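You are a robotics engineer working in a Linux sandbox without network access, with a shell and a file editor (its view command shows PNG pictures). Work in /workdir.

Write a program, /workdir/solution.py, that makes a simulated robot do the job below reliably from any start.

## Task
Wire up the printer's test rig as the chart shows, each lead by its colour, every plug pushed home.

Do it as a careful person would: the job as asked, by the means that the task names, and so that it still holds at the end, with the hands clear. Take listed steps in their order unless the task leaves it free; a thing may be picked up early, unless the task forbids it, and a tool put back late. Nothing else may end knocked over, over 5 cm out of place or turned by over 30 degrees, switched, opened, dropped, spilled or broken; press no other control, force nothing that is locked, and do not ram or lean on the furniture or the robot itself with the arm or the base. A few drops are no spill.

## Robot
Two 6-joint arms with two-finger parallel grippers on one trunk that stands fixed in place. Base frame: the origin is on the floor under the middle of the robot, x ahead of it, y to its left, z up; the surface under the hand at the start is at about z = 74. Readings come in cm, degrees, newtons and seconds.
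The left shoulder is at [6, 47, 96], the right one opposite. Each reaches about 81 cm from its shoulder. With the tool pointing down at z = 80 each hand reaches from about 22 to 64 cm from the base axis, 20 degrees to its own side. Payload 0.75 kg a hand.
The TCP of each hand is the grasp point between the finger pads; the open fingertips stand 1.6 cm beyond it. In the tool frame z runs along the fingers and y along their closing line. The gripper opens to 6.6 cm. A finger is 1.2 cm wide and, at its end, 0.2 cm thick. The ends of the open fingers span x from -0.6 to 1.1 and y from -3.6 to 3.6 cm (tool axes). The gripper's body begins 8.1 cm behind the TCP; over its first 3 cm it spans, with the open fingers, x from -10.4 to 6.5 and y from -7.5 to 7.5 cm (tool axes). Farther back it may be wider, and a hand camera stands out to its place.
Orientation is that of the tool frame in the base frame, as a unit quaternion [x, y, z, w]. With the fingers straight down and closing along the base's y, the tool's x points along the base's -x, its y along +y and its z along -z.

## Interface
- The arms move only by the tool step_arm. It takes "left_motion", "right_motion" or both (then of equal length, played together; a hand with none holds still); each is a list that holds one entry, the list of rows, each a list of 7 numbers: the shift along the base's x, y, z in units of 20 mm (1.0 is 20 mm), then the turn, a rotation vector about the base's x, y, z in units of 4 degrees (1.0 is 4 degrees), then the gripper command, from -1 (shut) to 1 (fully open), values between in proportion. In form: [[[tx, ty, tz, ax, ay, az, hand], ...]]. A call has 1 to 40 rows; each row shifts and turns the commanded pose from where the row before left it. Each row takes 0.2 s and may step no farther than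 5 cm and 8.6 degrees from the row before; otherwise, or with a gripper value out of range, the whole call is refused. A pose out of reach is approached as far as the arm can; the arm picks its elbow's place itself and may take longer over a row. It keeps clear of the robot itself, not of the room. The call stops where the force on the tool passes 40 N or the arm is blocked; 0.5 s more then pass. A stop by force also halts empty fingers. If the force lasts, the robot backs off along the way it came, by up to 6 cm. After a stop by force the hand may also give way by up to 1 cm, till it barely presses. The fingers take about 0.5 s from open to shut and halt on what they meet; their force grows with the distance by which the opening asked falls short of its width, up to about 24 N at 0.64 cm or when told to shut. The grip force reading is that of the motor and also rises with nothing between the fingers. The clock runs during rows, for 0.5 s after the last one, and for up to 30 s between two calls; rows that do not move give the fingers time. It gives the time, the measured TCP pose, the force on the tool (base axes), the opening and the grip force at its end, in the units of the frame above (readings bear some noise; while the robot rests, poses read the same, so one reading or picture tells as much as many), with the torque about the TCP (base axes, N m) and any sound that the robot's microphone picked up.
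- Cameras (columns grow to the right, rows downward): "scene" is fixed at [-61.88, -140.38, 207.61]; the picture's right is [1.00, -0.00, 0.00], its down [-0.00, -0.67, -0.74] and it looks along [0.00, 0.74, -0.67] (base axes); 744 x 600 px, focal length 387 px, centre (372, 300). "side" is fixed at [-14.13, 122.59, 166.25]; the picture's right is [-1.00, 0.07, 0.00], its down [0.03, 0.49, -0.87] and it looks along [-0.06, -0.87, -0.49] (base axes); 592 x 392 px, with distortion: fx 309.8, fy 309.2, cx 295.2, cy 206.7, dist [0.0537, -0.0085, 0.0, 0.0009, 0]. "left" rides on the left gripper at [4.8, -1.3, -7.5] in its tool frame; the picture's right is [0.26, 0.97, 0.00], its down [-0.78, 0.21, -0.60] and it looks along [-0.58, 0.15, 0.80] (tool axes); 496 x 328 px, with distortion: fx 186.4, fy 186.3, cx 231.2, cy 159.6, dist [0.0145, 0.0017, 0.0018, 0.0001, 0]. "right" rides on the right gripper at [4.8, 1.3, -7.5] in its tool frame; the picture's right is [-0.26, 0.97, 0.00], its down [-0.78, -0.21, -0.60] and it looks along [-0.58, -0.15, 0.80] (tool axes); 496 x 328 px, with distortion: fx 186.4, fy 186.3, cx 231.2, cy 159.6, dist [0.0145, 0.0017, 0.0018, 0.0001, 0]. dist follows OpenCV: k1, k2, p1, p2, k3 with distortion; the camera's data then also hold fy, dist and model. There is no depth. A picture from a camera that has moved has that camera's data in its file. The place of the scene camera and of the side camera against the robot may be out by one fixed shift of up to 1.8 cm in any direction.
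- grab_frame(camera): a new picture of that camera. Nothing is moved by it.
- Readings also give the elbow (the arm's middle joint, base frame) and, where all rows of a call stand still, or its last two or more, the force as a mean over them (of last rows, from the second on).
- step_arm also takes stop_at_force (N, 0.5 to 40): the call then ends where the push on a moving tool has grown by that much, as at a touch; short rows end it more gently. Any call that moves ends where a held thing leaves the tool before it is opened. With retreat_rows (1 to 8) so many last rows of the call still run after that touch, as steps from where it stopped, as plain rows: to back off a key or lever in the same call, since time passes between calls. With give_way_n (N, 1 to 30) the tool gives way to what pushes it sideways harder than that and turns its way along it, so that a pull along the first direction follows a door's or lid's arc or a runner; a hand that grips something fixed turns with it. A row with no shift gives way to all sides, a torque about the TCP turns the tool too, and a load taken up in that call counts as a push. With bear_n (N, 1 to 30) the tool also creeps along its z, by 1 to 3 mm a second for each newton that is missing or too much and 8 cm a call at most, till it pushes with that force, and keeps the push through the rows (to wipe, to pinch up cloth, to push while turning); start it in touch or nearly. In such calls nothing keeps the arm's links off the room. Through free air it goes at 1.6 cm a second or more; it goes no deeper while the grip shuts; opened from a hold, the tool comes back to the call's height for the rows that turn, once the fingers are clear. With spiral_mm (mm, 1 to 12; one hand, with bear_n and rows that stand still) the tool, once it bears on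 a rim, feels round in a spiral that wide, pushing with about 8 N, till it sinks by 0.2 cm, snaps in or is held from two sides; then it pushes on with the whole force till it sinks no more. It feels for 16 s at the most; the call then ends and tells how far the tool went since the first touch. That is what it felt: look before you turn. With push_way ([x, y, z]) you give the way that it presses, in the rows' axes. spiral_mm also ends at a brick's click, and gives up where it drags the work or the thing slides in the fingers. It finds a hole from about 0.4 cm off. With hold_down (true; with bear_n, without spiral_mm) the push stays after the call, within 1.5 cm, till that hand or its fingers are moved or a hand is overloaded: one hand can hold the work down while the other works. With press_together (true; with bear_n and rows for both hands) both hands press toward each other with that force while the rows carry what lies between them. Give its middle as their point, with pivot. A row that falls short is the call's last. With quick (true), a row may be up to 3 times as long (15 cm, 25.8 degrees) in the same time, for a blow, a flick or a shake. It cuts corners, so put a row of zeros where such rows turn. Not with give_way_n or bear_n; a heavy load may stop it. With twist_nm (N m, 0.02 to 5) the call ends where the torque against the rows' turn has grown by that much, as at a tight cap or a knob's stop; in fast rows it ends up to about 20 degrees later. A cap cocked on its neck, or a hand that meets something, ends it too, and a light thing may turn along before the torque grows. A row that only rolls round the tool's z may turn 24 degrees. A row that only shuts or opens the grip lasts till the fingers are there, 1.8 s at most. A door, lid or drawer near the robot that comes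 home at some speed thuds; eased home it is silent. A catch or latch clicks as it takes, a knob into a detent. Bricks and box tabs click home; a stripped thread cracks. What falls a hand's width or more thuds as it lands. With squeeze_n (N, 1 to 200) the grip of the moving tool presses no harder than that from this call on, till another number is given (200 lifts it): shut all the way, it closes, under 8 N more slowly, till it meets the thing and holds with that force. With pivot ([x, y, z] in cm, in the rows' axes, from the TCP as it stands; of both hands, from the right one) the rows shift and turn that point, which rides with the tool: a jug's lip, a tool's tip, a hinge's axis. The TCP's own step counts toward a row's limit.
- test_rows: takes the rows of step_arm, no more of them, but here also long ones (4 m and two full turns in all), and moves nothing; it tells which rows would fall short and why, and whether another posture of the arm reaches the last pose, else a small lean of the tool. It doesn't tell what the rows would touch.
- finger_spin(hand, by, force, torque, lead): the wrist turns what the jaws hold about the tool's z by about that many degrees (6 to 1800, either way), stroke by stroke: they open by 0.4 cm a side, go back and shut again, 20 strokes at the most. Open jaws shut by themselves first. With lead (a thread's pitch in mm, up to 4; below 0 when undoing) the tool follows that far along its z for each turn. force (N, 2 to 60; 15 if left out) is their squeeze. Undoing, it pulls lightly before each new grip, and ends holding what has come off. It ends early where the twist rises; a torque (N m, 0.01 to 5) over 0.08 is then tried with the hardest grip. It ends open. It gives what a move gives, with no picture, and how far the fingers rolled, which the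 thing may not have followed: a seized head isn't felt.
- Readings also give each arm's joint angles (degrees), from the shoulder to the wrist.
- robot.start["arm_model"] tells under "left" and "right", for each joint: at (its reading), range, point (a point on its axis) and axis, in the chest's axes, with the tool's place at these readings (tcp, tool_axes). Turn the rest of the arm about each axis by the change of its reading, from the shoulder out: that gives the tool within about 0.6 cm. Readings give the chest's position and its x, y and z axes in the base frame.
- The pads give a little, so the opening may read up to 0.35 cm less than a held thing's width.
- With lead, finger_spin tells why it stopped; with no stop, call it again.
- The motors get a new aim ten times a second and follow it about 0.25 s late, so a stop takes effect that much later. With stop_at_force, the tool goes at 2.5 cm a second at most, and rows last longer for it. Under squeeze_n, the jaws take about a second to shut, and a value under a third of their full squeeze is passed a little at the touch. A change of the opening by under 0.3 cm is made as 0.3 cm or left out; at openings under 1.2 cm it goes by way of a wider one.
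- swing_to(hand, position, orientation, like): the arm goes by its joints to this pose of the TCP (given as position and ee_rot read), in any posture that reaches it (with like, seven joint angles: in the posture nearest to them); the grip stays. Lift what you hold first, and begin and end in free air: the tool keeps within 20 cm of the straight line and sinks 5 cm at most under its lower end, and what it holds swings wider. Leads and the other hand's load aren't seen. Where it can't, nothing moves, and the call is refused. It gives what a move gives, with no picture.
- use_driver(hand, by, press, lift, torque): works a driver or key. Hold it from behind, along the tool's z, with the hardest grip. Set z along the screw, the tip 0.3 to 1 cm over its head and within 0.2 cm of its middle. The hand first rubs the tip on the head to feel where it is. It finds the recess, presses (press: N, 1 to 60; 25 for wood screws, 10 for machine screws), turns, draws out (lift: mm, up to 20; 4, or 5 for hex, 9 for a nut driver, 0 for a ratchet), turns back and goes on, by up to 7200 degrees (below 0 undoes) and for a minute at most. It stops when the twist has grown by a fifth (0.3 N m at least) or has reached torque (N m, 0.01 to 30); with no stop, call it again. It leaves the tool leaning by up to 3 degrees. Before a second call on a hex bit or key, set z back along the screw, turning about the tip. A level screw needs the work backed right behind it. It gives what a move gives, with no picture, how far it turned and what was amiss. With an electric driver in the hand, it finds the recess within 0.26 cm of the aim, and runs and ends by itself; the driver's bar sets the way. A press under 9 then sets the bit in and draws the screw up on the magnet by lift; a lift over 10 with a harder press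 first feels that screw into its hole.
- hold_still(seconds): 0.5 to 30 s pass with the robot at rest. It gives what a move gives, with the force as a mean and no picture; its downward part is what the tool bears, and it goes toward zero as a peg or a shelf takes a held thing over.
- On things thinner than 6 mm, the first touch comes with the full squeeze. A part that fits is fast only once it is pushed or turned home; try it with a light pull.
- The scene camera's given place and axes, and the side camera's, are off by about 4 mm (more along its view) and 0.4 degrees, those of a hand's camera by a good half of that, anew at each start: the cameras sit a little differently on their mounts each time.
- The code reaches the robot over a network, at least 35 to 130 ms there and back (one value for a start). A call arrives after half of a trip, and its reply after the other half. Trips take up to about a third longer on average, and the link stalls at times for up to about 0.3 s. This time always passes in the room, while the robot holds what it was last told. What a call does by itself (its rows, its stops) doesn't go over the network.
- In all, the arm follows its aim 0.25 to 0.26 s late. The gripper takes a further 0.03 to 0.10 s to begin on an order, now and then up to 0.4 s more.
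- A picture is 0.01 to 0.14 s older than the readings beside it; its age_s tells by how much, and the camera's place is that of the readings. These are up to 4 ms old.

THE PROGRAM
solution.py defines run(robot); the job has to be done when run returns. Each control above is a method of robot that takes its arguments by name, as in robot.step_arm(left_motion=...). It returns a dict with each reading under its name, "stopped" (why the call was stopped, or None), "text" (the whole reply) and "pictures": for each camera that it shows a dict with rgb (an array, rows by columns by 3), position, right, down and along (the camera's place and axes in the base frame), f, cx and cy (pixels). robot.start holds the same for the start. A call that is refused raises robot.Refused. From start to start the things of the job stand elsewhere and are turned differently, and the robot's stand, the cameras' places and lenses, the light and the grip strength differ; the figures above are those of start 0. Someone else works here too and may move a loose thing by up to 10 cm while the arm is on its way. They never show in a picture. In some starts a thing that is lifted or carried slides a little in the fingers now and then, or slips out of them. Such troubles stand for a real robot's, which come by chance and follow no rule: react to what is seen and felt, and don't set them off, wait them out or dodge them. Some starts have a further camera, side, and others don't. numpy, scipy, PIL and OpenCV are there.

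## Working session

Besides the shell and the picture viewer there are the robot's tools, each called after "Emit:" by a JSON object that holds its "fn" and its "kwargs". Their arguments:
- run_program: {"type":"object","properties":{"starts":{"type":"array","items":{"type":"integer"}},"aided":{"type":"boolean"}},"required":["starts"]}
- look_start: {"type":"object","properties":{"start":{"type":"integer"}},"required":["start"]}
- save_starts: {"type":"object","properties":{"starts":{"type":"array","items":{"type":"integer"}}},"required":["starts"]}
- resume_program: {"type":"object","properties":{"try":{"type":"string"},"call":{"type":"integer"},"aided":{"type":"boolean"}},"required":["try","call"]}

Start 0 reads:
t: 0.0
left_position: [32.84, 13.16, 100.79]
left_ee_rot: [0.002, 1.0, 0.008, -0.006]
left_wrist_force: [-0.3, 0.1, 0.1]
left_moment: [-0.02, 0.0, 0.01]
left_finger_gap: 6.6
left_grip_force: 0.0
left_joint angles: [51.5, 15.4, 0.0, 79.5, 0.1, 86.2, 51.3]
left_elbow: [14.48, 36.31, 123.3]
right_position: [33.37, -11.39, 98.56]
right_ee_rot: [-0.003, 1.0, -0.008, -0.007]
right_wrist_force: [1.1, 0.1, 0.0]
right_moment: [-0.02, 0.02, -0.01]
right_finger_gap: 6.6
right_grip_force: 0.1
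right_joint angles: [52.4, 19.3, 0.0, 77.9, 0.1, 83.9, 52.0]
right_elbow: [15.51, -34.69, 122.3]
chest position: [0.0, -0.01, 95.99]
chest axes: [[1.0, 0.0004, 0.0], [-0.0004, 1.0, 0.0], [0.0, 0.0, 1.0]]
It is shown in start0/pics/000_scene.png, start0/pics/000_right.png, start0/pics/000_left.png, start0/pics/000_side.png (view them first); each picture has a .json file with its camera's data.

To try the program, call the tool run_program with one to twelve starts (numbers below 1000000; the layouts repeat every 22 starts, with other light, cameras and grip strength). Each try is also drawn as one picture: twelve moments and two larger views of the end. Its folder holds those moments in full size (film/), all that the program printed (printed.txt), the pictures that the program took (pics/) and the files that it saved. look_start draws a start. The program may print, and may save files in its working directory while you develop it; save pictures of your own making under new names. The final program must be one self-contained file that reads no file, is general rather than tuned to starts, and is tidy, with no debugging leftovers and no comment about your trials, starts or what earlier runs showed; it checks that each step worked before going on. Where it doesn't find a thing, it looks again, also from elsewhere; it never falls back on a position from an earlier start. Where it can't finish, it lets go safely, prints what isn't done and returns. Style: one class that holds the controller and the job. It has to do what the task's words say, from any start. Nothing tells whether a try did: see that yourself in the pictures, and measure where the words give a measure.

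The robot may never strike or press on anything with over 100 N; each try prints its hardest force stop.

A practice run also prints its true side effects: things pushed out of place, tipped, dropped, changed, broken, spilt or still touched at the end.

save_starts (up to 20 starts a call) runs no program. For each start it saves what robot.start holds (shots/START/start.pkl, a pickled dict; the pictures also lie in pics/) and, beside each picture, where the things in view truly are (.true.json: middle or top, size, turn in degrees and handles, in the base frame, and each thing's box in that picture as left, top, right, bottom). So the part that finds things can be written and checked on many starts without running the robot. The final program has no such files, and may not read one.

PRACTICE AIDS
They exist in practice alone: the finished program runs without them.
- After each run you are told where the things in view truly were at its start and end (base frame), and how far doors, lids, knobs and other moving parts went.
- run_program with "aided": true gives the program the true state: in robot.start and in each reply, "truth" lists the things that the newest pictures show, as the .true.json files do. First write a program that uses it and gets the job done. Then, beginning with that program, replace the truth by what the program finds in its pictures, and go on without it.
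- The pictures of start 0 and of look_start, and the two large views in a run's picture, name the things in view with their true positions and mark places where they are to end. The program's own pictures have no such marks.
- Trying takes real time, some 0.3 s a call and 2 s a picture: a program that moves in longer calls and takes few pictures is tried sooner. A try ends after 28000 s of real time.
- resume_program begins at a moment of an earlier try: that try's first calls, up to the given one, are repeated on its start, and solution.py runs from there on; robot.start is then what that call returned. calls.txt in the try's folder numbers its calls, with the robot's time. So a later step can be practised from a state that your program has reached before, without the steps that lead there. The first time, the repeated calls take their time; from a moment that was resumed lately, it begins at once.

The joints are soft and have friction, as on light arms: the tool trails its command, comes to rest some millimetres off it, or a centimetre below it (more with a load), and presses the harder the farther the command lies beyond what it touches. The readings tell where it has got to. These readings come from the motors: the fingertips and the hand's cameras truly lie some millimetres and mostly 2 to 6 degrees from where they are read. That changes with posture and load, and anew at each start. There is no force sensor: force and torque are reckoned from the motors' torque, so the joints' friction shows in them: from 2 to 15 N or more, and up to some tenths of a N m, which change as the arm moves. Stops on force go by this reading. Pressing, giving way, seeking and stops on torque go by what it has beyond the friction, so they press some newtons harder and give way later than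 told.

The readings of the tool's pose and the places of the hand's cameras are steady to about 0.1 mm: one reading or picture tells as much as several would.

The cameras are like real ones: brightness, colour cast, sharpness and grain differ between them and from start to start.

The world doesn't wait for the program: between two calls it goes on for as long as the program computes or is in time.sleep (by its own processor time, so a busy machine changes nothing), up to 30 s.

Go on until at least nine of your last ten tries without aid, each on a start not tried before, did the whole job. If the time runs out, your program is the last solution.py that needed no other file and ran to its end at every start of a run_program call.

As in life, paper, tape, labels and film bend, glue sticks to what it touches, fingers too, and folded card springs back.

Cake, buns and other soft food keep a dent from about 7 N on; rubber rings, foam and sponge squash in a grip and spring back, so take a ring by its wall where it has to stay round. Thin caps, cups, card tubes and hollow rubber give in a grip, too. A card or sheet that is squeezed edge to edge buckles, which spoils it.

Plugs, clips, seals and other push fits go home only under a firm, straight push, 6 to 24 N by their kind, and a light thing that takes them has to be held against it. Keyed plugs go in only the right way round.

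```bash
cd /workdir; ls -laR . | head -50; nproc; free -g; python3 -V; cat start0/pics/*.json
```

```text
.:
total 16
drwxr-xr-x  4 agent agent 4096 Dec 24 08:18 .
drwxr-xr-x 22 root  root  4096 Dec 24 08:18 ..
drwxr-xr-x  2 agent agent 4096 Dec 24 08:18 pics
drwxr-xr-x  3 agent agent 4096 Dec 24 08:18 start0

./pics:
total 8
drwxr-xr-x 2 agent agent 4096 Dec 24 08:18 .
drwxr-xr-x 4 agent agent 4096 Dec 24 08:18 ..

./start0:
total 12
drwxr-xr-x 3 agent agent 4096 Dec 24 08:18 .
drwxr-xr-x 4 agent agent 4096 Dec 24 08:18 ..
drwxr-xr-x 2 agent agent 4096 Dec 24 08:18 pics

./start0/pics:
total 1608
drwxr-xr-x 2 agent agent   4096 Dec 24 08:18 .
drwxr-xr-x 3 agent agent   4096 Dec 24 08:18 ..
-rw-r--r-- 1 agent agent    270 Jan  1  1970 000_left.json
-rw-r--r-- 1 agent agent 235886 Jan  1  1970 000_left.png
-rw-r--r-- 1 agent agent    272 Jan  1  1970 000_right.json
-rw-r--r-- 1 agent agent 252100 Jan  1  1970 000_right.png
-rw-r--r-- 1 agent agent    194 Jan  1  1970 000_scene.json
-rw-r--r-- 1 agent agent 725606 Jan  1  1970 000_scene.png
-rw-r--r-- 1 agent agent    273 Jan  1  1970 000_side.json
-rw-r--r-- 1 agent agent 399738 Jan  1  1970 000_side.png
2
               total        used        free      shared  buff/cache   available
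Mem:               3           0           3           0           0           3
Swap:              0           0           0
Python 3.13.15
{"position": [28.2, 11.86, 108.43], "right": [-0.2521, 0.9675, 0.017], "down": [0.7844, 0.194, 0.5892], "along": [0.5668, 0.1619, -0.8078], "f": 186.4, "cx": 231.2, "cy": 159.6, "fy": 186.3, "dist": [0.0145, 0.0017, 0.0018, 0.0001, 0], "model": "radial", "age_s": 0.039}{"position": [28.6, -9.98, 106.13], "right": [0.2499, 0.968, -0.0194], "down": [0.7855, -0.1911, 0.5885], "along": [0.566, -0.1624, -0.8083], "f": 186.4, "cx": 231.2, "cy": 159.6, "fy": 186.3, "dist": [0.0145, 0.0017, 0.0018, 0.0001, 0], "model": "radial", "age_s": 0.024}{"position": [-61.88, -140.38, 207.61], "right": [1.0, -0.0042, 0.0], "down": [-0.0028, -0.6682, -0.744], "along": [0.0031, 0.744, -0.6682], "f": 386.7, "cx": 372.0, "cy": 300.0, "age_s": 0.067}{"position": [-14.13, 122.59, 166.25], "right": [-0.9974, 0.0716, 0.0], "down": [0.0349, 0.4867, -0.8729], "along": [-0.0625, -0.8706, -0.4879], "f": 309.8, "cx": 295.2, "cy": 206.7, "fy": 309.2, "dist": [0.0537, -0.0085, 0.0, 0.0009, 0], "model": "radial", "age_s": 0.091}
```

View /workdir/start0/pics/000_scene.png

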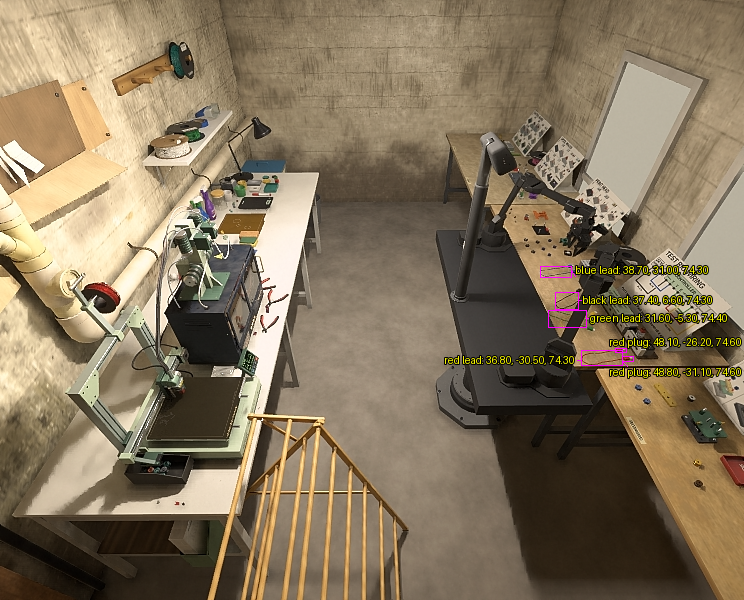

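View /workdir/start0/pics/000_right.png

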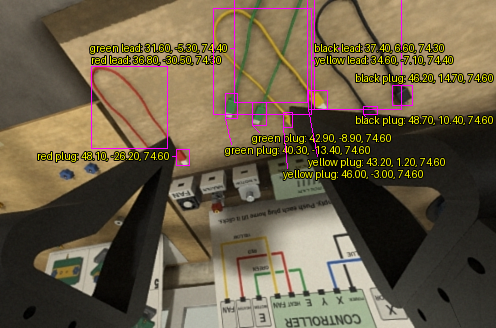

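View /workdir/start0/pics/000_left.png

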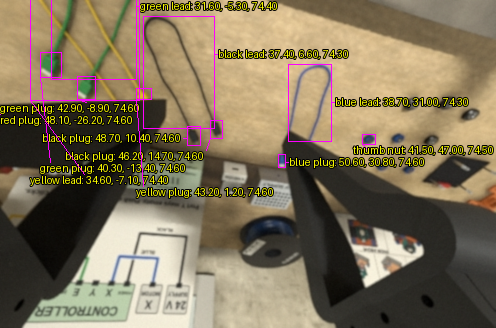

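View /workdir/start0/pics/000_side.png

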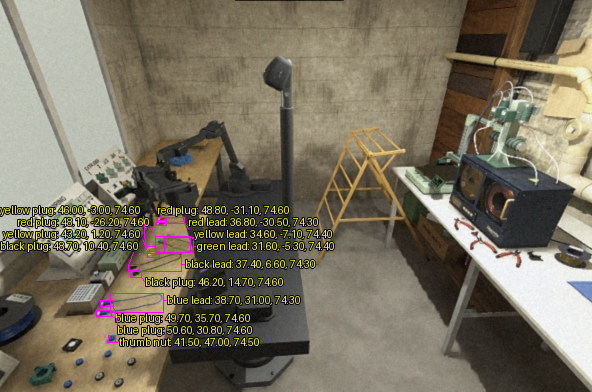

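Emit:
{"fn": "save_starts", "kwargs": {"starts": [0,1,2,3,4,5,6,7,8,9,10,11]}}

```text
shots/0: start.pkl, pics/000_scene.true.json, pics/000_right.true.json, pics/000_left.true.json, pics/000_side.true.json
shots/1: start.pkl, pics/000_scene.true.json, pics/000_right.true.json, pics/000_left.true.json, pics/000_side.true.json
shots/2: start.pkl, pics/000_scene.true.json, pics/000_right.true.json, pics/000_left.true.json, pics/000_side.true.json
shots/3: start.pkl, pics/000_scene.true.json, pics/000_right.true.json, pics/000_left.true.json, pics/000_side.true.json
shots/4: start.pkl, pics/000_scene.true.json, pics/000_right.true.json, pics/000_left.true.json, pics/000_side.true.json
shots/5: start.pkl, pics/000_scene.true.json, pics/000_right.true.json, pics/000_left.true.json, pics/000_side.true.json
shots/6: start.pkl, pics/000_scene.true.json, pics/000_right.true.json, pics/000_left.true.json, pics/000_side.true.json
shots/7: start.pkl, pics/000_scene.true.json, pics/000_right.true.json, pics/000_left.true.json, pics/000_side.true.json
shots/8: start.pkl, pics/000_scene.true.json, pics/000_right.true.json, pics/000_left.true.json, pics/000_side.true.json
shots/9: start.pkl, pics/000_scene.true.json, pics/000_right.true.json, pics/000_left.true.json, pics/000_side.true.json
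shots/10: start.pkl, pics/000_scene.true.json, pics/000_right.true.json, pics/000_left.true.json, pics/000_side.true.json
shots/11: start.pkl, pics/000_scene.true.json, pics/000_right.true.json, pics/000_left.true.json, pics/000_side.true.json
```

```bash
cd /workdir; ls -R shots/0; for f in shots/0/pics/*.true.json; do echo $f; cat $f; echo; done; python3 -c "
import pickle
d=pickle.load(open('shots/0/start.pkl','rb'))
for k,v in d.items():
    if k=='pictures':
        for c,p in v.items(): print(c,{a:(b if a!='rgb' else b.shape) for a,b in p.items()})
    else: print(k,':',v)
"; pip list 2>/dev/null
```

```text
shots/0:
pics
start.pkl

shots/0/pics:
000_left.json
000_left.png
000_left.true.json
000_right.json
000_right.png
000_right.true.json
000_scene.json
000_scene.png
000_scene.true.json
000_side.json
000_side.png
000_side.true.json
shots/0/pics/000_left.true.json
{"time_s": 0.0, "things": [{"name": "black lead", "centre": [37.4, 6.6, 74.3], "corners": [[30.3, 4.8, 74.2], [31.9, 1.2, 74.2], [46.6, 9.1, 74.6], [44.0, 13.4, 74.6]], "top_z": 74.6, "box": [143, 16, 214, 128]}, {"name": "black plug", "centre": [46.2, 14.7, 74.6], "size": [1.6, 1.2, 3.4], "yaw": -59.0, "tilt": 90, "foot_top_z": [74.0, 75.2], "box": [210, 120, 222, 138]}, {"name": "black plug", "centre": [48.7, 10.4, 74.6], "size": [1.6, 1.2, 3.4], "yaw": -59.0, "tilt": 90, "foot_top_z": [74.0, 75.2], "box": [187, 126, 200, 145]}, {"name": "blue lead", "centre": [38.7, 31.0, 74.3], "corners": [[31.0, 31.4, 74.2], [32.0, 27.4, 74.2], [48.2, 30.3, 74.6], [47.3, 35.2, 74.6]], "top_z": 74.6, "box": [288, 64, 331, 141]}, {"name": "blue plug", "centre": [49.7, 35.7, 74.6], "size": [1.6, 1.2, 3.3], "yaw": -79.0, "tilt": 90, "foot_top_z": [74.0, 75.2]}, {"name": "blue plug", "centre": [50.6, 30.8, 74.6], "size":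 [1.6, 1.2, 3.3], "yaw": -79.0, "tilt": 90, "foot_top_z": [74.0, 75.2], "box": [278, 154, 285, 167]}, {"name": "green lead", "centre": [31.6, -5.3, 74.4], "corners": [[24.2, -3.1, 74.3], [38.2, -12.1, 74.7], [40.8, -7.6, 74.7], [26.6, 0.1, 74.2]], "top_z": 74.7, "box": [51, -13, 136, 79]}, {"name": "green plug", "centre": [42.9, -8.9, 74.6], "size": [1.6, 1.2, 3.3], "yaw": -121.0, "tilt": 89, "foot_top_z": [74.0, 75.2], "box": [77, 76, 95, 99]}, {"name": "green plug", "centre": [40.3, -13.4, 74.6], "size": [1.6, 1.2, 3.3], "yaw": -121.0, "tilt": 88, "foot_top_z": [74.0, 75.3], "box": [40, 52, 61, 77]}, {"name": "red lead", "centre": [36.8, -30.5, 74.3], "corners": [[29.5, -30.0, 74.2], [29.6, -33.4, 74.2], [46.2, -31.5, 74.6], [45.4, -26.6, 74.6]], "top_z": 74.6}, {"name": "red plug", "centre": [48.1, -26.2, 74.6], "size": [1.6, 1.2, 3.7], "yaw": -81.0, "tilt": 90, "foot_top_z": [74.0, 75.2], "box": [-37, 78, -13, 101]}, {"name": "red plug", "centre": [48.8, -31.1, 74.6], "size": [1.6, 1.2, 3.7], "yaw": -81.0, "tilt": 90, "foot_top_z": [74.0, 75.2]}, {"name": "yellow lead", "centre": [34.6, -7.1, 74.4], "corners": [[27.7, -9.2, 74.2], [29.8, -12.8, 74.2], [43.8, -4.4, 74.6], [41.0, -0.1, 74.7]], "top_z": 74.7, "box": [30, -14, 139, 100]}, {"name": "yellow plug", "centre": [43.2, 1.2, 74.6], "size": [1.6, 1.2, 3.7], "yaw": -60.0, "tilt": 88, "foot_top_z": [73.9, 75.3], "box": [136, 88, 151, 99]}, {"name": "yellow plug", "centre": [46.0, -3.0, 74.6], "size": [1.6, 1.2, 3.7], "yaw": -58.0, "tilt": 90, "foot_top_z": [74.0, 75.2]}, {"name": "thumb nut", "centre": [41.5, 47.0, 74.5], "size": [2.0, 2.0, 1.0], "yaw": -90.0, "tilt": 0, "foot_top_z": [74.0, 75.0], "box": [362, 134, 375, 144]}]}
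shots/0/pics/000_right.true.json
{"time_s": 0.0, "things": [{"name": "black lead", "centre": [37.4, 6.6, 74.3], "corners": [[30.3, 4.8, 74.2], [31.9, 1.2, 74.2], [46.6, 9.1, 74.6], [44.0, 13.4, 74.6]], "top_z": 74.6, "box": [314, -7, 401, 109]}, {"name": "black plug", "centre": [46.2, 14.7, 74.6], "size": [1.6, 1.2, 3.4], "yaw": -59.0, "tilt": 90, "foot_top_z": [74.0, 75.2], "box": [392, 85, 412, 105]}, {"name": "black plug", "centre": [48.7, 10.4, 74.6], "size": [1.6, 1.2, 3.4], "yaw": -59.0, "tilt": 90, "foot_top_z": [74.0, 75.2], "box": [363, 106, 377, 114]}, {"name": "blue lead", "centre": [38.7, 31.0, 74.3], "corners": [[31.0, 31.4, 74.2], [32.0, 27.4, 74.2], [48.2, 30.3, 74.6], [47.3, 35.2, 74.6]], "top_z": 74.6}, {"name": "blue plug", "centre": [49.7, 35.7, 74.6], "size": [1.6, 1.2, 3.3], "yaw": -79.0, "tilt": 90, "foot_top_z": [74.0, 75.2]}, {"name": "blue plug", "centre": [50.6, 30.8, 74.6], "size": [1.6, 1.2, 3.3], "yaw": -79.0, "tilt": 90, "foot_top_z": [74.0, 75.2]}, {"name": "green lead", "centre": [31.6, -5.3, 74.4], "corners": [[24.2, -3.1, 74.3], [38.2, -12.1, 74.7], [40.8, -7.6, 74.7], [26.6, 0.1, 74.2]], "top_z": 74.7, "box": [234, -11, 307, 102]}, {"name": "green plug", "centre": [42.9, -8.9, 74.6], "size": [1.6, 1.2, 3.3], "yaw": -121.0, "tilt": 89, "foot_top_z": [74.0, 75.2], "box": [252, 102, 266, 125]}, {"name": "green plug", "centre": [40.3, -13.4, 74.6], "size": [1.6, 1.2, 3.3], "yaw": -121.0, "tilt": 88, "foot_top_z": [74.0, 75.3], "box": [225, 93, 237, 118]}, {"name": "red lead", "centre": [36.8, -30.5, 74.3], "corners": [[29.5, -30.0, 74.2], [29.6, -33.4, 74.2], [46.2, -31.5, 74.6], [45.4, -26.6, 74.6]], "top_z": 74.6, "box": [91, 66, 167, 148]}, {"name": "red plug", "centre": [48.1, -26.2, 74.6], "size": [1.6, 1.2, 3.7], "yaw": -81.0, "tilt":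 90, "foot_top_z": [74.0, 75.2], "box": [176, 149, 189, 165]}, {"name": "red plug", "centre": [48.8, -31.1, 74.6], "size": [1.6, 1.2, 3.7], "yaw": -81.0, "tilt": 90, "foot_top_z": [74.0, 75.2]}, {"name": "yellow lead", "centre": [34.6, -7.1, 74.4], "corners": [[27.7, -9.2, 74.2], [29.8, -12.8, 74.2], [43.8, -4.4, 74.6], [41.0, -0.1, 74.7]], "top_z": 74.7, "box": [213, 8, 311, 114]}, {"name": "yellow plug", "centre": [43.2, 1.2, 74.6], "size": [1.6, 1.2, 3.7], "yaw": -60.0, "tilt": 88, "foot_top_z": [73.9, 75.3], "box": [308, 90, 327, 109]}, {"name": "yellow plug", "centre": [46.0, -3.0, 74.6], "size": [1.6, 1.2, 3.7], "yaw": -58.0, "tilt": 90, "foot_top_z": [74.0, 75.2], "box": [283, 112, 292, 127]}, {"name": "thumb nut", "centre": [41.5, 47.0, 74.5], "size": [2.0, 2.0, 1.0], "yaw": -90.0, "tilt": 0, "foot_top_z": [74.0, 75.0]}]}
shots/0/pics/000_scene.true.json
{"time_s": 0.0, "things": [{"name": "black lead", "centre": [37.4, 6.6, 74.3], "corners": [[30.3, 4.8, 74.2], [31.9, 1.2, 74.2], [46.6, 9.1, 74.6], [44.0, 13.4, 74.6]], "top_z": 74.6, "box": [555, 292, 578, 309]}, {"name": "black plug", "centre": [46.2, 14.7, 74.6], "size": [1.6, 1.2, 3.4], "yaw": -59.0, "tilt": 90, "foot_top_z": [74.0, 75.2]}, {"name": "black plug", "centre": [48.7, 10.4, 74.6], "size": [1.6, 1.2, 3.4], "yaw": -59.0, "tilt": 90, "foot_top_z": [74.0, 75.2]}, {"name": "blue lead", "centre": [38.7, 31.0, 74.3], "corners": [[31.0, 31.4, 74.2], [32.0, 27.4, 74.2], [48.2, 30.3, 74.6], [47.3, 35.2, 74.6]], "top_z": 74.6, "box": [540, 266, 571, 277]}, {"name": "blue plug", "centre": [49.7, 35.7, 74.6], "size": [1.6, 1.2, 3.3], "yaw": -79.0, "tilt": 90, "foot_top_z": [74.0, 75.2]}, {"name": "blue plug", "centre": [50.6, 30.8, 74.6], "size": [1.6, 1.2, 3.3], "yaw": -79.0, "tilt": 90, "foot_top_z": [74.0,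 75.2]}, {"name": "green lead", "centre": [31.6, -5.3, 74.4], "corners": [[24.2, -3.1, 74.3], [38.2, -12.1, 74.7], [40.8, -7.6, 74.7], [26.6, 0.1, 74.2]], "top_z": 74.7, "box": [548, 310, 586, 327]}, {"name": "green plug", "centre": [42.9, -8.9, 74.6], "size": [1.6, 1.2, 3.3], "yaw": -121.0, "tilt": 89, "foot_top_z": [74.0, 75.2]}, {"name": "green plug", "centre": [40.3, -13.4, 74.6], "size": [1.6, 1.2, 3.3], "yaw": -121.0, "tilt": 88, "foot_top_z": [74.0, 75.3]}, {"name": "red lead", "centre": [36.8, -30.5, 74.3], "corners": [[29.5, -30.0, 74.2], [29.6, -33.4, 74.2], [46.2, -31.5, 74.6], [45.4, -26.6, 74.6]], "top_z": 74.6, "box": [581, 350, 622, 365]}, {"name": "red plug", "centre": [48.1, -26.2, 74.6], "size": [1.6, 1.2, 3.7], "yaw": -81.0, "tilt": 90, "foot_top_z": [74.0, 75.2], "box": [615, 348, 626, 352]}, {"name": "red plug", "centre": [48.8, -31.1, 74.6], "size": [1.6, 1.2, 3.7], "yaw": -81.0, "tilt": 90, "foot_top_z": [74.0, 75.2], "box": [622, 356, 633, 361]}, {"name": "yellow lead", "centre": [34.6, -7.1, 74.4], "corners": [[27.7, -9.2, 74.2], [29.8, -12.8, 74.2], [43.8, -4.4, 74.6], [41.0, -0.1, 74.7]], "top_z": 74.7}, {"name": "yellow plug", "centre": [43.2, 1.2, 74.6], "size": [1.6, 1.2, 3.7], "yaw": -60.0, "tilt": 88, "foot_top_z": [73.9, 75.3]}, {"name": "yellow plug", "centre": [46.0, -3.0, 74.6], "size": [1.6, 1.2, 3.7], "yaw": -58.0, "tilt": 90, "foot_top_z": [74.0, 75.2]}, {"name": "thumb nut", "centre": [41.5, 47.0, 74.5], "size": [2.0, 2.0, 1.0], "yaw": -90.0, "tilt": 0, "foot_top_z": [74.0, 75.0]}]}
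shots/0/pics/000_side.true.json
{"time_s": 0.0, "things": [{"name": "black lead", "centre": [37.4, 6.6, 74.3], "corners": [[30.3, 4.8, 74.2], [31.9, 1.2, 74.2], [46.6, 9.1, 74.6], [44.0, 13.4, 74.6]], "top_z": 74.6, "box": [139, 253, 181, 271]}, {"name": "black plug", "centre": [46.2, 14.7, 74.6], "size": [1.6, 1.2, 3.4], "yaw": -59.0, "tilt": 90, "foot_top_z": [74.0, 75.2], "box": [130, 271, 141, 277]}, {"name": "black plug", "centre": [48.7, 10.4, 74.6], "size": [1.6, 1.2, 3.4], "yaw": -59.0, "tilt": 90, "foot_top_z": [74.0, 75.2], "box": [128, 265, 139, 270]}, {"name": "blue lead", "centre": [38.7, 31.0, 74.3], "corners": [[31.0, 31.4, 74.2], [32.0, 27.4, 74.2], [48.2, 30.3, 74.6], [47.3, 35.2, 74.6]], "top_z": 74.6, "box": [110, 293, 163, 312]}, {"name": "blue plug", "centre": [49.7, 35.7, 74.6], "size": [1.6, 1.2, 3.3], "yaw": -79.0, "tilt": 90, "foot_top_z": [74.0, 75.2], "box": [96, 310, 111, 316]}, {"name": "blue plug", "centre": [50.6, 30.8, 74.6], "size": [1.6, 1.2, 3.3], "yaw": -79.0, "tilt": 90, "foot_top_z": [74.0, 75.2], "box": [100, 300, 113, 306]}, {"name": "green lead", "centre": [31.6, -5.3, 74.4], "corners": [[24.2, -3.1, 74.3], [38.2, -12.1, 74.7], [40.8, -7.6, 74.7], [26.6, 0.1, 74.2]], "top_z": 74.7, "box": [164, 237, 193, 252]}, {"name": "green plug", "centre": [42.9, -8.9, 74.6], "size": [1.6, 1.2, 3.3], "yaw": -121.0, "tilt": 89, "foot_top_z": [74.0, 75.2]}, {"name": "green plug", "centre": [40.3, -13.4, 74.6], "size": [1.6, 1.2, 3.3], "yaw": -121.0, "tilt": 88, "foot_top_z": [74.0, 75.3]}, {"name": "red lead", "centre": [36.8, -30.5, 74.3], "corners": [[29.5, -30.0, 74.2], [29.6, -33.4, 74.2], [46.2, -31.5, 74.6], [45.4, -26.6, 74.6]], "top_z": 74.6, "box": [166, 217, 184, 223]}, {"name": "red plug", "centre": [48.1, -26.2, 74.6], "size": [1.6,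 1.2, 3.7], "yaw": -81.0, "tilt": 90, "foot_top_z": [74.0, 75.2], "box": [156, 222, 166, 225]}, {"name": "red plug", "centre": [48.8, -31.1, 74.6], "size": [1.6, 1.2, 3.7], "yaw": -81.0, "tilt": 90, "foot_top_z": [74.0, 75.2], "box": [157, 217, 166, 220]}, {"name": "yellow lead", "centre": [34.6, -7.1, 74.4], "corners": [[27.7, -9.2, 74.2], [29.8, -12.8, 74.2], [43.8, -4.4, 74.6], [41.0, -0.1, 74.7]], "top_z": 74.7, "box": [155, 236, 190, 252]}, {"name": "yellow plug", "centre": [43.2, 1.2, 74.6], "size": [1.6, 1.2, 3.7], "yaw": -60.0, "tilt": 88, "foot_top_z": [73.9, 75.3], "box": [147, 251, 159, 257]}, {"name": "yellow plug", "centre": [46.0, -3.0, 74.6], "size": [1.6, 1.2, 3.7], "yaw": -58.0, "tilt": 90, "foot_top_z": [74.0, 75.2], "box": [145, 246, 155, 251]}, {"name": "thumb nut", "centre": [41.5, 47.0, 74.5], "size": [2.0, 2.0, 1.0], "yaw": -90.0, "tilt": 0, "foot_top_z": [74.0, 75.0], "box": [108, 335, 115, 342]}]}
stopped : None
text : t: 0.0
left_position: [32.84, 13.16, 100.79]
left_ee_rot: [0.002, 1.0, 0.008, -0.006]
left_wrist_force: [-0.3, 0.1, 0.1]
left_moment: [-0.02, 0.0, 0.01]
left_finger_gap: 6.6
left_grip_force: 0.0
left_joint angles: [51.5, 15.4, 0.0, 79.5, 0.1, 86.2, 51.3]
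left_elbow: [14.48, 36.31, 123.3]
right_position: [33.37, -11.39, 98.56]
right_ee_rot: [-0.003, 1.0, -0.008, -0.007]
right_wrist_force: [1.1, 0.1, 0.0]
right_moment: [-0.02, 0.02, -0.01]
right_finger_gap: 6.6
right_grip_force: 0.1
right_joint angles: [52.4, 19.3, 0.0, 77.9, 0.1, 83.9, 52.0]
right_elbow: [15.51, -34.69, 122.3]
chest position: [0.0, -0.01, 95.99]
chest axes: [[1.0, 0.0004, 0.0], [-0.0004, 1.0, 0.0], [0.0, 0.0, 1.0]]
t : 0.0
left_position : [32.84, 13.16, 100.79]
left_ee_rot : [0.002, 1.0, 0.008, -0.006]
left_wrist_force : [-0.3, 0.1, 0.1]
left_moment : [-0.02, 0.0, 0.01]
left_finger_gap : 6.6
left_grip_force : 0.0
left_joint angles : [51.5, 15.4, 0.0, 79.5, 0.1, 86.2, 51.3]
left_elbow : [14.48, 36.31, 123.3]
right_position : [33.37, -11.39, 98.56]
right_ee_rot : [-0.003, 1.0, -0.008, -0.007]
right_wrist_force : [1.1, 0.1, 0.0]
right_moment : [-0.02, 0.02, -0.01]
right_finger_gap : 6.6
right_grip_force : 0.1
right_joint angles : [52.4, 19.3, 0.0, 77.9, 0.1, 83.9, 52.0]
right_elbow : [15.51, -34.69, 122.3]
chest position : [0.0, -0.01, 95.99]
chest axes : [[1.0, 0.0004, 0.0], [-0.0004, 1.0, 0.0], [0.0, 0.0, 1.0]]
scene {'position': array([ -61.88, -140.38,  207.61]), 'right': array([ 1.    , -0.0042,  0.    ]), 'down': array([-0.0028, -0.6682, -0.744 ]), 'along': array([ 0.0031,  0.744 , -0.6682]), 'f': 386.7, 'cx': 372.0, 'cy': 300.0, 'age_s': 0.067, 'rgb': (600, 744, 3)}
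right {'position': array([ 28.6 ,  -9.98, 106.13]), 'right': array([ 0.2499,  0.968 , -0.0194]), 'down': array([ 0.7855, -0.1911,  0.5885]), 'along': array([ 0.566 , -0.1624, -0.8083]), 'f': 186.4, 'cx': 231.2, 'cy': 159.6, 'fy': 186.3, 'dist': array([0.0145, 0.0017, 0.0018, 0.0001, 0.    ]), 'model': 'radial', 'age_s': 0.024, 'rgb': (328, 496, 3)}
left {'position': array([ 28.2 ,  11.86, 108.43]), 'right': array([-0.2521,  0.9675,  0.017 ]), 'down': array([0.7844, 0.194 , 0.5892]), 'along': array([ 0.5668,  0.1619, -0.8078]), 'f': 186.4, 'cx': 231.2, 'cy': 159.6, 'fy': 186.3, 'dist': array([0.0145, 0.0017, 0.0018, 0.0001, 0.    ]), 'model': 'radial', 'age_s': 0.039, 'rgb': (328, 496, 3)}
side {'position': array([-14.13, 122.59, 166.25]), 'right': array([-0.9974,  0.0716,  0.    ]), 'down': array([ 0.0349,  0.4867, -0.8729]), 'along': array([-0.0625, -0.8706, -0.4879]), 'f': 309.8, 'cx': 295.2, 'cy': 206.7, 'fy': 309.2, 'dist': array([ 0.0537, -0.0085,  0.    ,  0.0009,  0.    ]), 'model': 'radial', 'age_s': 0.091, 'rgb': (392, 592, 3)}
arm_model : {'left': {'at': [51.55, 15.43, 0.0, 79.5, 0.06, 86.23, 51.31], 'range': [[-175.0, 175.0], [-104.0, 70.0], [0.0, 0.0], [2.0, 178.0], [-175.0, 175.0], [-105.0, 126.0], [-175.0, 175.0]], 'point': [[6.0, 47.0, -4.8], [6.0, 47.0, 0.0], [6.0, 47.0, 0.0], [14.53, 36.25, 27.33], [26.92, 20.65, 25.62], [33.12, 12.85, 24.76], [32.98, 13.01, 14.29]], 'axis': [[0.0, 0.0, -1.0], [0.7831, 0.6218, 0.0], [0.0, 0.0, 0.0], [0.7831, 0.6218, 0.0], [-0.6196, 0.7802, 0.0858], [0.7831, 0.6219, -0.001], [0.0133, -0.0152, 0.9998]], 'slides': [False, False, False, False, False, False, False], 'tcp': [32.86, 13.15, 4.79], 'tool_axes': [[-0.9999, 0.0032, 0.0126], [0.0034, 0.9999, 0.0151], [-0.0125, 0.0152, -0.9998]]}, 'right': {'at': [52.43, 19.33, 0.0,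 77.94, 0.11, 83.94, 51.99], 'range': [[-175.0, 175.0], [-104.0, 70.0], [0.0, 0.0], [2.0, 178.0], [-175.0, 175.0], [-105.0, 126.0], [-175.0, 175.0]], 'point': [[6.0, -47.0, -4.81], [6.0, -47.0, 0.0], [6.0, -47.0, 0.0], [15.48, -34.67, 26.34], [27.58, -18.95, 23.81], [33.62, -11.09, 22.54], [33.47, -11.25, 12.07]], 'axis': [[0.0, 0.0, 1.0], [-0.7926, 0.6097, 0.0], [0.0, 0.0, 0.0], [-0.7926, 0.6097, 0.0], [0.6048, 0.7863, -0.1265], [-0.7925, 0.6099, 0.002], [-0.0144, -0.0155, -0.9998]], 'slides': [False, False, False, False, False, False, False], 'tcp': [33.34, -11.4, 2.57], 'tool_axes': [[-0.9999, -0.0067, 0.0137], [-0.0069, 0.9999, -0.0154], [-0.0136, -0.0155, -0.9998]]}}
```

Emit:
{"fn": "save_starts", "kwargs": {"starts": [12,13,14,15,16,17,18,19,20,21,22,23]}}

```text
shots/12: start.pkl, pics/000_scene.true.json, pics/000_right.true.json, pics/000_left.true.json, pics/000_side.true.json
shots/13: start.pkl, pics/000_scene.true.json, pics/000_right.true.json, pics/000_left.true.json, pics/000_side.true.json
shots/14: start.pkl, pics/000_scene.true.json, pics/000_right.true.json, pics/000_left.true.json, pics/000_side.true.json
shots/15: start.pkl, pics/000_scene.true.json, pics/000_right.true.json, pics/000_left.true.json, pics/000_side.true.json
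shots/16: start.pkl, pics/000_scene.true.json, pics/000_right.true.json, pics/000_left.true.json, pics/000_side.true.json
shots/17: start.pkl, pics/000_scene.true.json, pics/000_right.true.json, pics/000_left.true.json, pics/000_side.true.json
shots/18: start.pkl, pics/000_scene.true.json, pics/000_right.true.json, pics/000_left.true.json, pics/000_side.true.json
shots/19: start.pkl, pics/000_scene.true.json, pics/000_right.true.json, pics/000_left.true.json, pics/000_side.true.json
shots/20: start.pkl, pics/000_scene.true.json, pics/000_right.true.json, pics/000_left.true.json, pics/000_side.true.json
shots/21: start.pkl, pics/000_scene.true.json, pics/000_right.true.json, pics/000_left.true.json, pics/000_side.true.json
shots/22: start.pkl, pics/000_scene.true.json, pics/000_right.true.json, pics/000_left.true.json, pics/000_side.true.json
shots/23: start.pkl, pics/000_scene.true.json, pics/000_right.true.json, pics/000_left.true.json, pics/000_side.true.json
```

```bash
cd /workdir; mkdir -p v; python3 -c "
import cv2,numpy,scipy,PIL; print(cv2.__version__,numpy.__version__,scipy.__version__,PIL.__version__)
import pickle, numpy as np
for g in range(3):
    ims=[]
    for s in range(g*4,g*4+4):
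        d=pickle.load(open(f'shots/{s}/start.pkl','rb'))
        p=d['pictures']
        row=np.hstack([cv2.resize(p[c]['rgb'][::-1,::-1],(744,492),interpolation=cv2.INTER_CUBIC) for c in ('left','right')])
        ims.append(row)
    cv2.imwrite(f'v/starts{g}.png',np.vstack(ims)[:,:,::-1])
for s in range(24):
    d=pickle.load(open(f'shots/{s}/start.pkl','rb'))
    p=d['pictures']
    print(s,[(c,p[c]['rgb'].shape[:2],p[c]['f'],np.round(p[c]['position']).tolist()) for c in p], d['chest position'])
"; python3 -c "import torch" ; python3 -c "import sklearn"; python3 -c "import matplotlib"; which gcc g++ cc; python3 -c "help('modules')" 2>/dev/null | tail -70; fc-list | head
```

```text
4.12.0 2.3.5 1.16.1 12.3.0
0 [('scene', (600, 744), 386.7, [-62.0, -140.0, 208.0]), ('right', (328, 496), 186.4, [29.0, -10.0, 106.0]), ('left', (328, 496), 186.4, [28.0, 12.0, 108.0]), ('side', (392, 592), 309.8, [-14.0, 123.0, 166.0])] [0.0, -0.01, 95.99]
1 [('scene', (600, 744), 445.9, [53.0, 73.0, 167.0]), ('right', (328, 496), 186.4, [38.0, -27.0, 108.0]), ('left', (328, 496), 186.4, [24.0, 5.0, 113.0]), ('side', (392, 592), 311.7, [-106.0, 102.0, 167.0])] [-0.01, 0.0, 95.99]
2 [('scene', (600, 744), 429.8, [77.0, 64.0, 166.0]), ('right', (328, 496), 186.4, [29.0, -8.0, 110.0]), ('left', (328, 496), 186.4, [30.0, 22.0, 114.0]), ('side', (392, 592), 306.0, [-21.0, -164.0, 161.0])] [-0.0, 0.01, 96.01]
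3 [('scene', (600, 744), 512.5, [47.0, 111.0, 129.0]), ('right', (328, 496), 186.4, [30.0, -4.0, 109.0]), ('left', (328, 496), 186.4, [34.0, 23.0, 110.0]), ('side', (392, 592), 367.7, [-9.0, 135.0, 130.0])] [-0.02, 0.01, 96.01]
4 [('scene', (600, 744), 411.7, [19.0, 126.0, 146.0]), ('right', (328, 496), 186.4, [30.0, -7.0, 110.0]), ('left', (328, 496), 186.4, [26.0, 16.0, 118.0]), ('side', (392, 592), 398.6, [-40.0, 170.0, 163.0])] [0.01, -0.01, 95.99]
5 [('scene', (600, 744), 425.9, [81.0, -64.0, 200.0]), ('right', (328, 496), 186.4, [22.0, -10.0, 116.0]), ('left', (328, 496), 186.4, [27.0, 14.0, 114.0]), ('side', (392, 592), 491.0, [-44.0, 200.0, 189.0])] [-0.01, 0.0, 96.0]
6 [('scene', (600, 744), 408.6, [12.0, 123.0, 149.0]), ('right', (328, 496), 186.4, [22.0, -10.0, 114.0]), ('left', (328, 496), 186.4, [33.0, 17.0, 109.0]), ('side', (392, 592), 313.2, [-38.0, -170.0, 165.0])] [0.01, -0.01, 95.98]
7 [('scene', (600, 744), 378.4, [-98.0, 94.0, 210.0]), ('right', (328, 496), 186.4, [30.0, -4.0, 106.0]), ('left', (328, 496), 186.4, [30.0, 34.0, 118.0]), ('side', (392, 592), 408.5, [-20.0, 177.0, 144.0])] [0.0, -0.01, 96.0]
8 [('scene', (600, 744), 408.7, [-0.0, -133.0, 214.0]), ('right', (328, 496), 186.4, [27.0, -14.0, 112.0]), ('left', (328, 496), 186.4, [27.0, 15.0, 111.0]), ('side', (392, 592), 305.2, [18.0, -168.0, 137.0])] [-0.01, -0.02, 95.99]
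9 [('scene', (600, 744), 388.2, [-23.0, 132.0, 167.0]), ('right', (328, 496), 186.4, [29.0, -9.0, 106.0]), ('left', (328, 496), 186.4, [26.0, 16.0, 114.0]), ('side', (392, 592), 484.9, [51.0, 146.0, 165.0])] [-0.01, 0.01, 96.0]
10 [('scene', (600, 744), 407.5, [-1.0, -139.0, 215.0]), ('right', (328, 496), 186.4, [26.0, -16.0, 119.0]), ('left', (328, 496), 186.4, [22.0, 9.0, 114.0]), ('side', (392, 592), 379.2, [55.0, 97.0, 144.0])] [0.0, -0.0, 96.01]
11 [('scene', (600, 744), 499.6, [-42.0, 164.0, 182.0]), ('right', (328, 496), 186.4, [29.0, -8.0, 109.0]), ('left', (328, 496), 186.4, [32.0, 20.0, 113.0]), ('side', (392, 592), 313.6, [60.0, -122.0, 169.0])] [0.01, 0.01, 96.0]
12 [('scene', (600, 744), 419.3, [-124.0, -120.0, 210.0]), ('right', (328, 496), 186.4, [32.0, -19.0, 112.0]), ('left', (328, 496), 186.4, [29.0, 9.0, 106.0]), ('side', (392, 592), 307.0, [-14.0, -174.0, 157.0])] [0.01, -0.0, 96.0]
13 [('scene', (600, 744), 402.2, [7.0, 110.0, 187.0]), ('right', (328, 496), 186.4, [29.0, -10.0, 106.0]), ('left', (328, 496), 186.4, [26.0, 17.0, 116.0]), ('side', (392, 592), 411.1, [-2.0, 165.0, 157.0])] [-0.01, 0.0, 96.0]
14 [('scene', (600, 744), 495.7, [62.0, 98.0, 153.0]), ('right', (328, 496), 186.4, [30.0, -2.0, 106.0]), ('left', (328, 496), 186.4, [34.0, 35.0, 116.0]), ('side', (392, 592), 496.4, [-48.0, 211.0, 176.0])] [-0.0, 0.03, 95.99]
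15 [('scene', (600, 744), 602.7, [59.0, 144.0, 156.0]), ('right', (328, 496), 186.4, [29.0, -10.0, 109.0]), ('left', (328, 496), 186.4, [29.0, 23.0, 114.0]), ('side', (392, 592), 300.7, [-132.0, 111.0, 147.0])] [-0.0, 0.01, 95.99]
16 [('scene', (600, 744), 383.2, [-119.0, 94.0, 189.0]), ('right', (328, 496), 186.4, [29.0, -10.0, 106.0]), ('left', (328, 496), 186.4, [26.0, 17.0, 118.0]), ('side', (392, 592), 408.2, [-8.0, 158.0, 179.0])] [-0.02, -0.01, 96.0]
17 [('scene', (600, 744), 510.8, [-14.0, 169.0, 148.0]), ('right', (328, 496), 186.4, [29.0, -8.0, 109.0]), ('left', (328, 496), 186.4, [26.0, 16.0, 117.0]), ('side', (392, 592), 484.5, [57.0, 144.0, 148.0])] [0.01, 0.02, 95.99]
18 [('scene', (600, 744), 399.1, [-119.0, 71.0, 211.0]), ('right', (328, 496), 186.4, [22.0, -9.0, 115.0]), ('left', (328, 496), 186.4, [32.0, 18.0, 110.0]), ('side', (392, 592), 422.7, [11.0, 157.0, 162.0])] [0.0, 0.02, 95.99]
19 [('scene', (600, 744), 621.6, [67.0, 127.0, 166.0]), ('right', (328, 496), 186.4, [22.0, -10.0, 115.0]), ('left', (328, 496), 186.4, [28.0, 11.0, 111.0]), ('side', (392, 592), 295.6, [-121.0, 108.0, 155.0])] [0.01, 0.0, 95.99]
20 [('scene', (600, 744), 406.0, [-58.0, -144.0, 206.0]), ('right', (328, 496), 186.4, [28.0, -11.0, 111.0]), ('left', (328, 496), 186.4, [28.0, 12.0, 106.0]), ('side', (392, 592), 401.5, [-35.0, 158.0, 179.0])] [-0.01, 0.01, 96.0]
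21 [('scene', (600, 744), 398.9, [-20.0, -162.0, 183.0]), ('right', (328, 496), 186.4, [29.0, -8.0, 106.0]), ('left', (328, 496), 186.4, [28.0, 12.0, 106.0]), ('side', (392, 592), 325.1, [-151.0, 80.0, 166.0])] [-0.0, 0.01, 96.01]
22 [('scene', (600, 744), 468.4, [56.0, 93.0, 154.0]), ('right', (328, 496), 186.4, [28.0, -11.0, 109.0]), ('left', (328, 496), 186.4, [34.0, 16.0, 106.0]), ('side', (392, 592), 301.2, [-32.0, -171.0, 154.0])] [-0.02, -0.01, 95.99]
23 [('scene', (600, 744), 728.5, [74.0, 113.0, 141.0]), ('right', (328, 496), 186.4, [29.0, -23.0, 110.0]), ('left', (328, 496), 186.4, [30.0, 8.0, 111.0]), ('side', (392, 592), 318.5, [-59.0, -158.0, 199.0])] [0.0, -0.02, 96.0]
_blake2             _testclinic_limited gettext             shlex
_bz2                _testexternalinspection glfw                shutil
_codecs             _testimportmultiple glob                signal
_codecs_cn          _testinternalcapi   graphlib            site
_codecs_hk          _testlimitedcapi    grp                 smtplib
_codecs_iso2022     _testmultiphase     gzip                socket
_codecs_jp          _testsinglephase    hashlib             socketserver
_codecs_kr          _thread             heapq               sqlite3
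_codecs_tw          _threading_local    hmac                sre_compile
_collections        _tokenize           html                sre_constants
_collections_abc    _tracemalloc        http                sre_parse
_colorize           _typing             idlelib             ssl
_compat_pickle      _uuid               imaplib             stat
_compression        _warnings           importlib           statistics
_contextvars        _weakref            importlib_resources string
_csv                _weakrefset         inspect             stringprep
_ctypes             _xxtestfuzz         io                  struct
_ctypes_test        _zoneinfo           ipaddress           subprocess
_curses             abc                 itertools           symtable
_curses_panel       absl                json                sys
_datetime           antigravity         keyword             sysconfig
_dbm                argparse            linecache           syslog
_decimal            array               locale              tabnanny
_elementtree        ast                 logging             tarfile
_functools          asyncio             lzma                tempfile
_gdbm               atexit              mailbox             termios
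_hashlib            base64              marshal             test
_heapq              bdb                 math                textwrap
_imp                binascii            mimetypes           this
_interpchannels     bisect              mmap                threading
_interpqueues       builtins            modulefinder        time
_interpreters       bz2                 mujoco              timeit
_io                 cProfile            multiprocessing     tkinter
_ios_support        calendar            netrc               token
_json               cmath               ntpath              tokenize
_locale             cmd                 nturl2path          tomllib
_lsprof             code                numbers             trace
_lzma               codecs              numpy               traceback
_markupbase         codeop              opcode              tracemalloc
_md5                collections         operator            tty
_multibytecodec     colorsys            optparse            turtle
_multiprocessing    compileall          os                  turtledemo
_opcode             concurrent          pathlib             types
_opcode_metadata    configparser        pdb                 typing
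_operator           contextlib          pickle              typing_extensions
_osx_support        contextvars         pickletools         unicodedata
_pickle             copy                pkgutil             unittest
_posixshmem         copyreg             platform            urllib
_posixsubprocess    csv                 plistlib            uuid
_py_abc             ctypes              poplib              venv
_pydatetime         curses              posix               warnings
_pydecimal          cv2                 posixpath           wave
_pyio               dataclasses         pprint              weakref
_pylong             datetime            profile             webbrowser
_pyrepl             dbm                 pstats              wsgiref
_queue              decimal             pty                 xml
_random             difflib             pwd                 xmlrpc
_sha1               dis                 py_compile          xxlimited
_sha2               doctest             pyclbr              xxlimited_35
_sha3               email               pydoc               xxsubtype
_signal             encodings           pydoc_data          zipapp
_sitebuiltins       ensurepip           pyexpat             zipfile
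_socket             enum                queue               zipimport
_sqlite3            errno               quopri              zipp
_sre                etils               random              zlib
_ssl                faulthandler        re                  zoneinfo

Enter any module name to get more help.  Or, type "modules spam" to search
for modules whose name or summary contain the string "spam".
Traceback (most recent call last):
  File "<string>", line 1, in <module>
    import torch
ModuleNotFoundError: No module named 'torch'
Traceback (most recent call last):
  File "<string>", line 1, in <module>
    import sklearn
ModuleNotFoundError: No module named 'sklearn'
Traceback (most recent call last):
  File "<string>", line 1, in <module>
    import matplotlib
ModuleNotFoundError: No module named 'matplotlib'
which: no gcc in (/usr/local/sbin:/usr/local/bin:/usr/sbin:/usr/bin:/sbin:/bin)
which: no g++ in (/usr/local/sbin:/usr/local/bin:/usr/sbin:/usr/bin:/sbin:/bin)
which: no cc in (/usr/local/sbin:/usr/local/bin:/usr/sbin:/usr/bin:/sbin:/bin)
bash: fc-list: command not found
```

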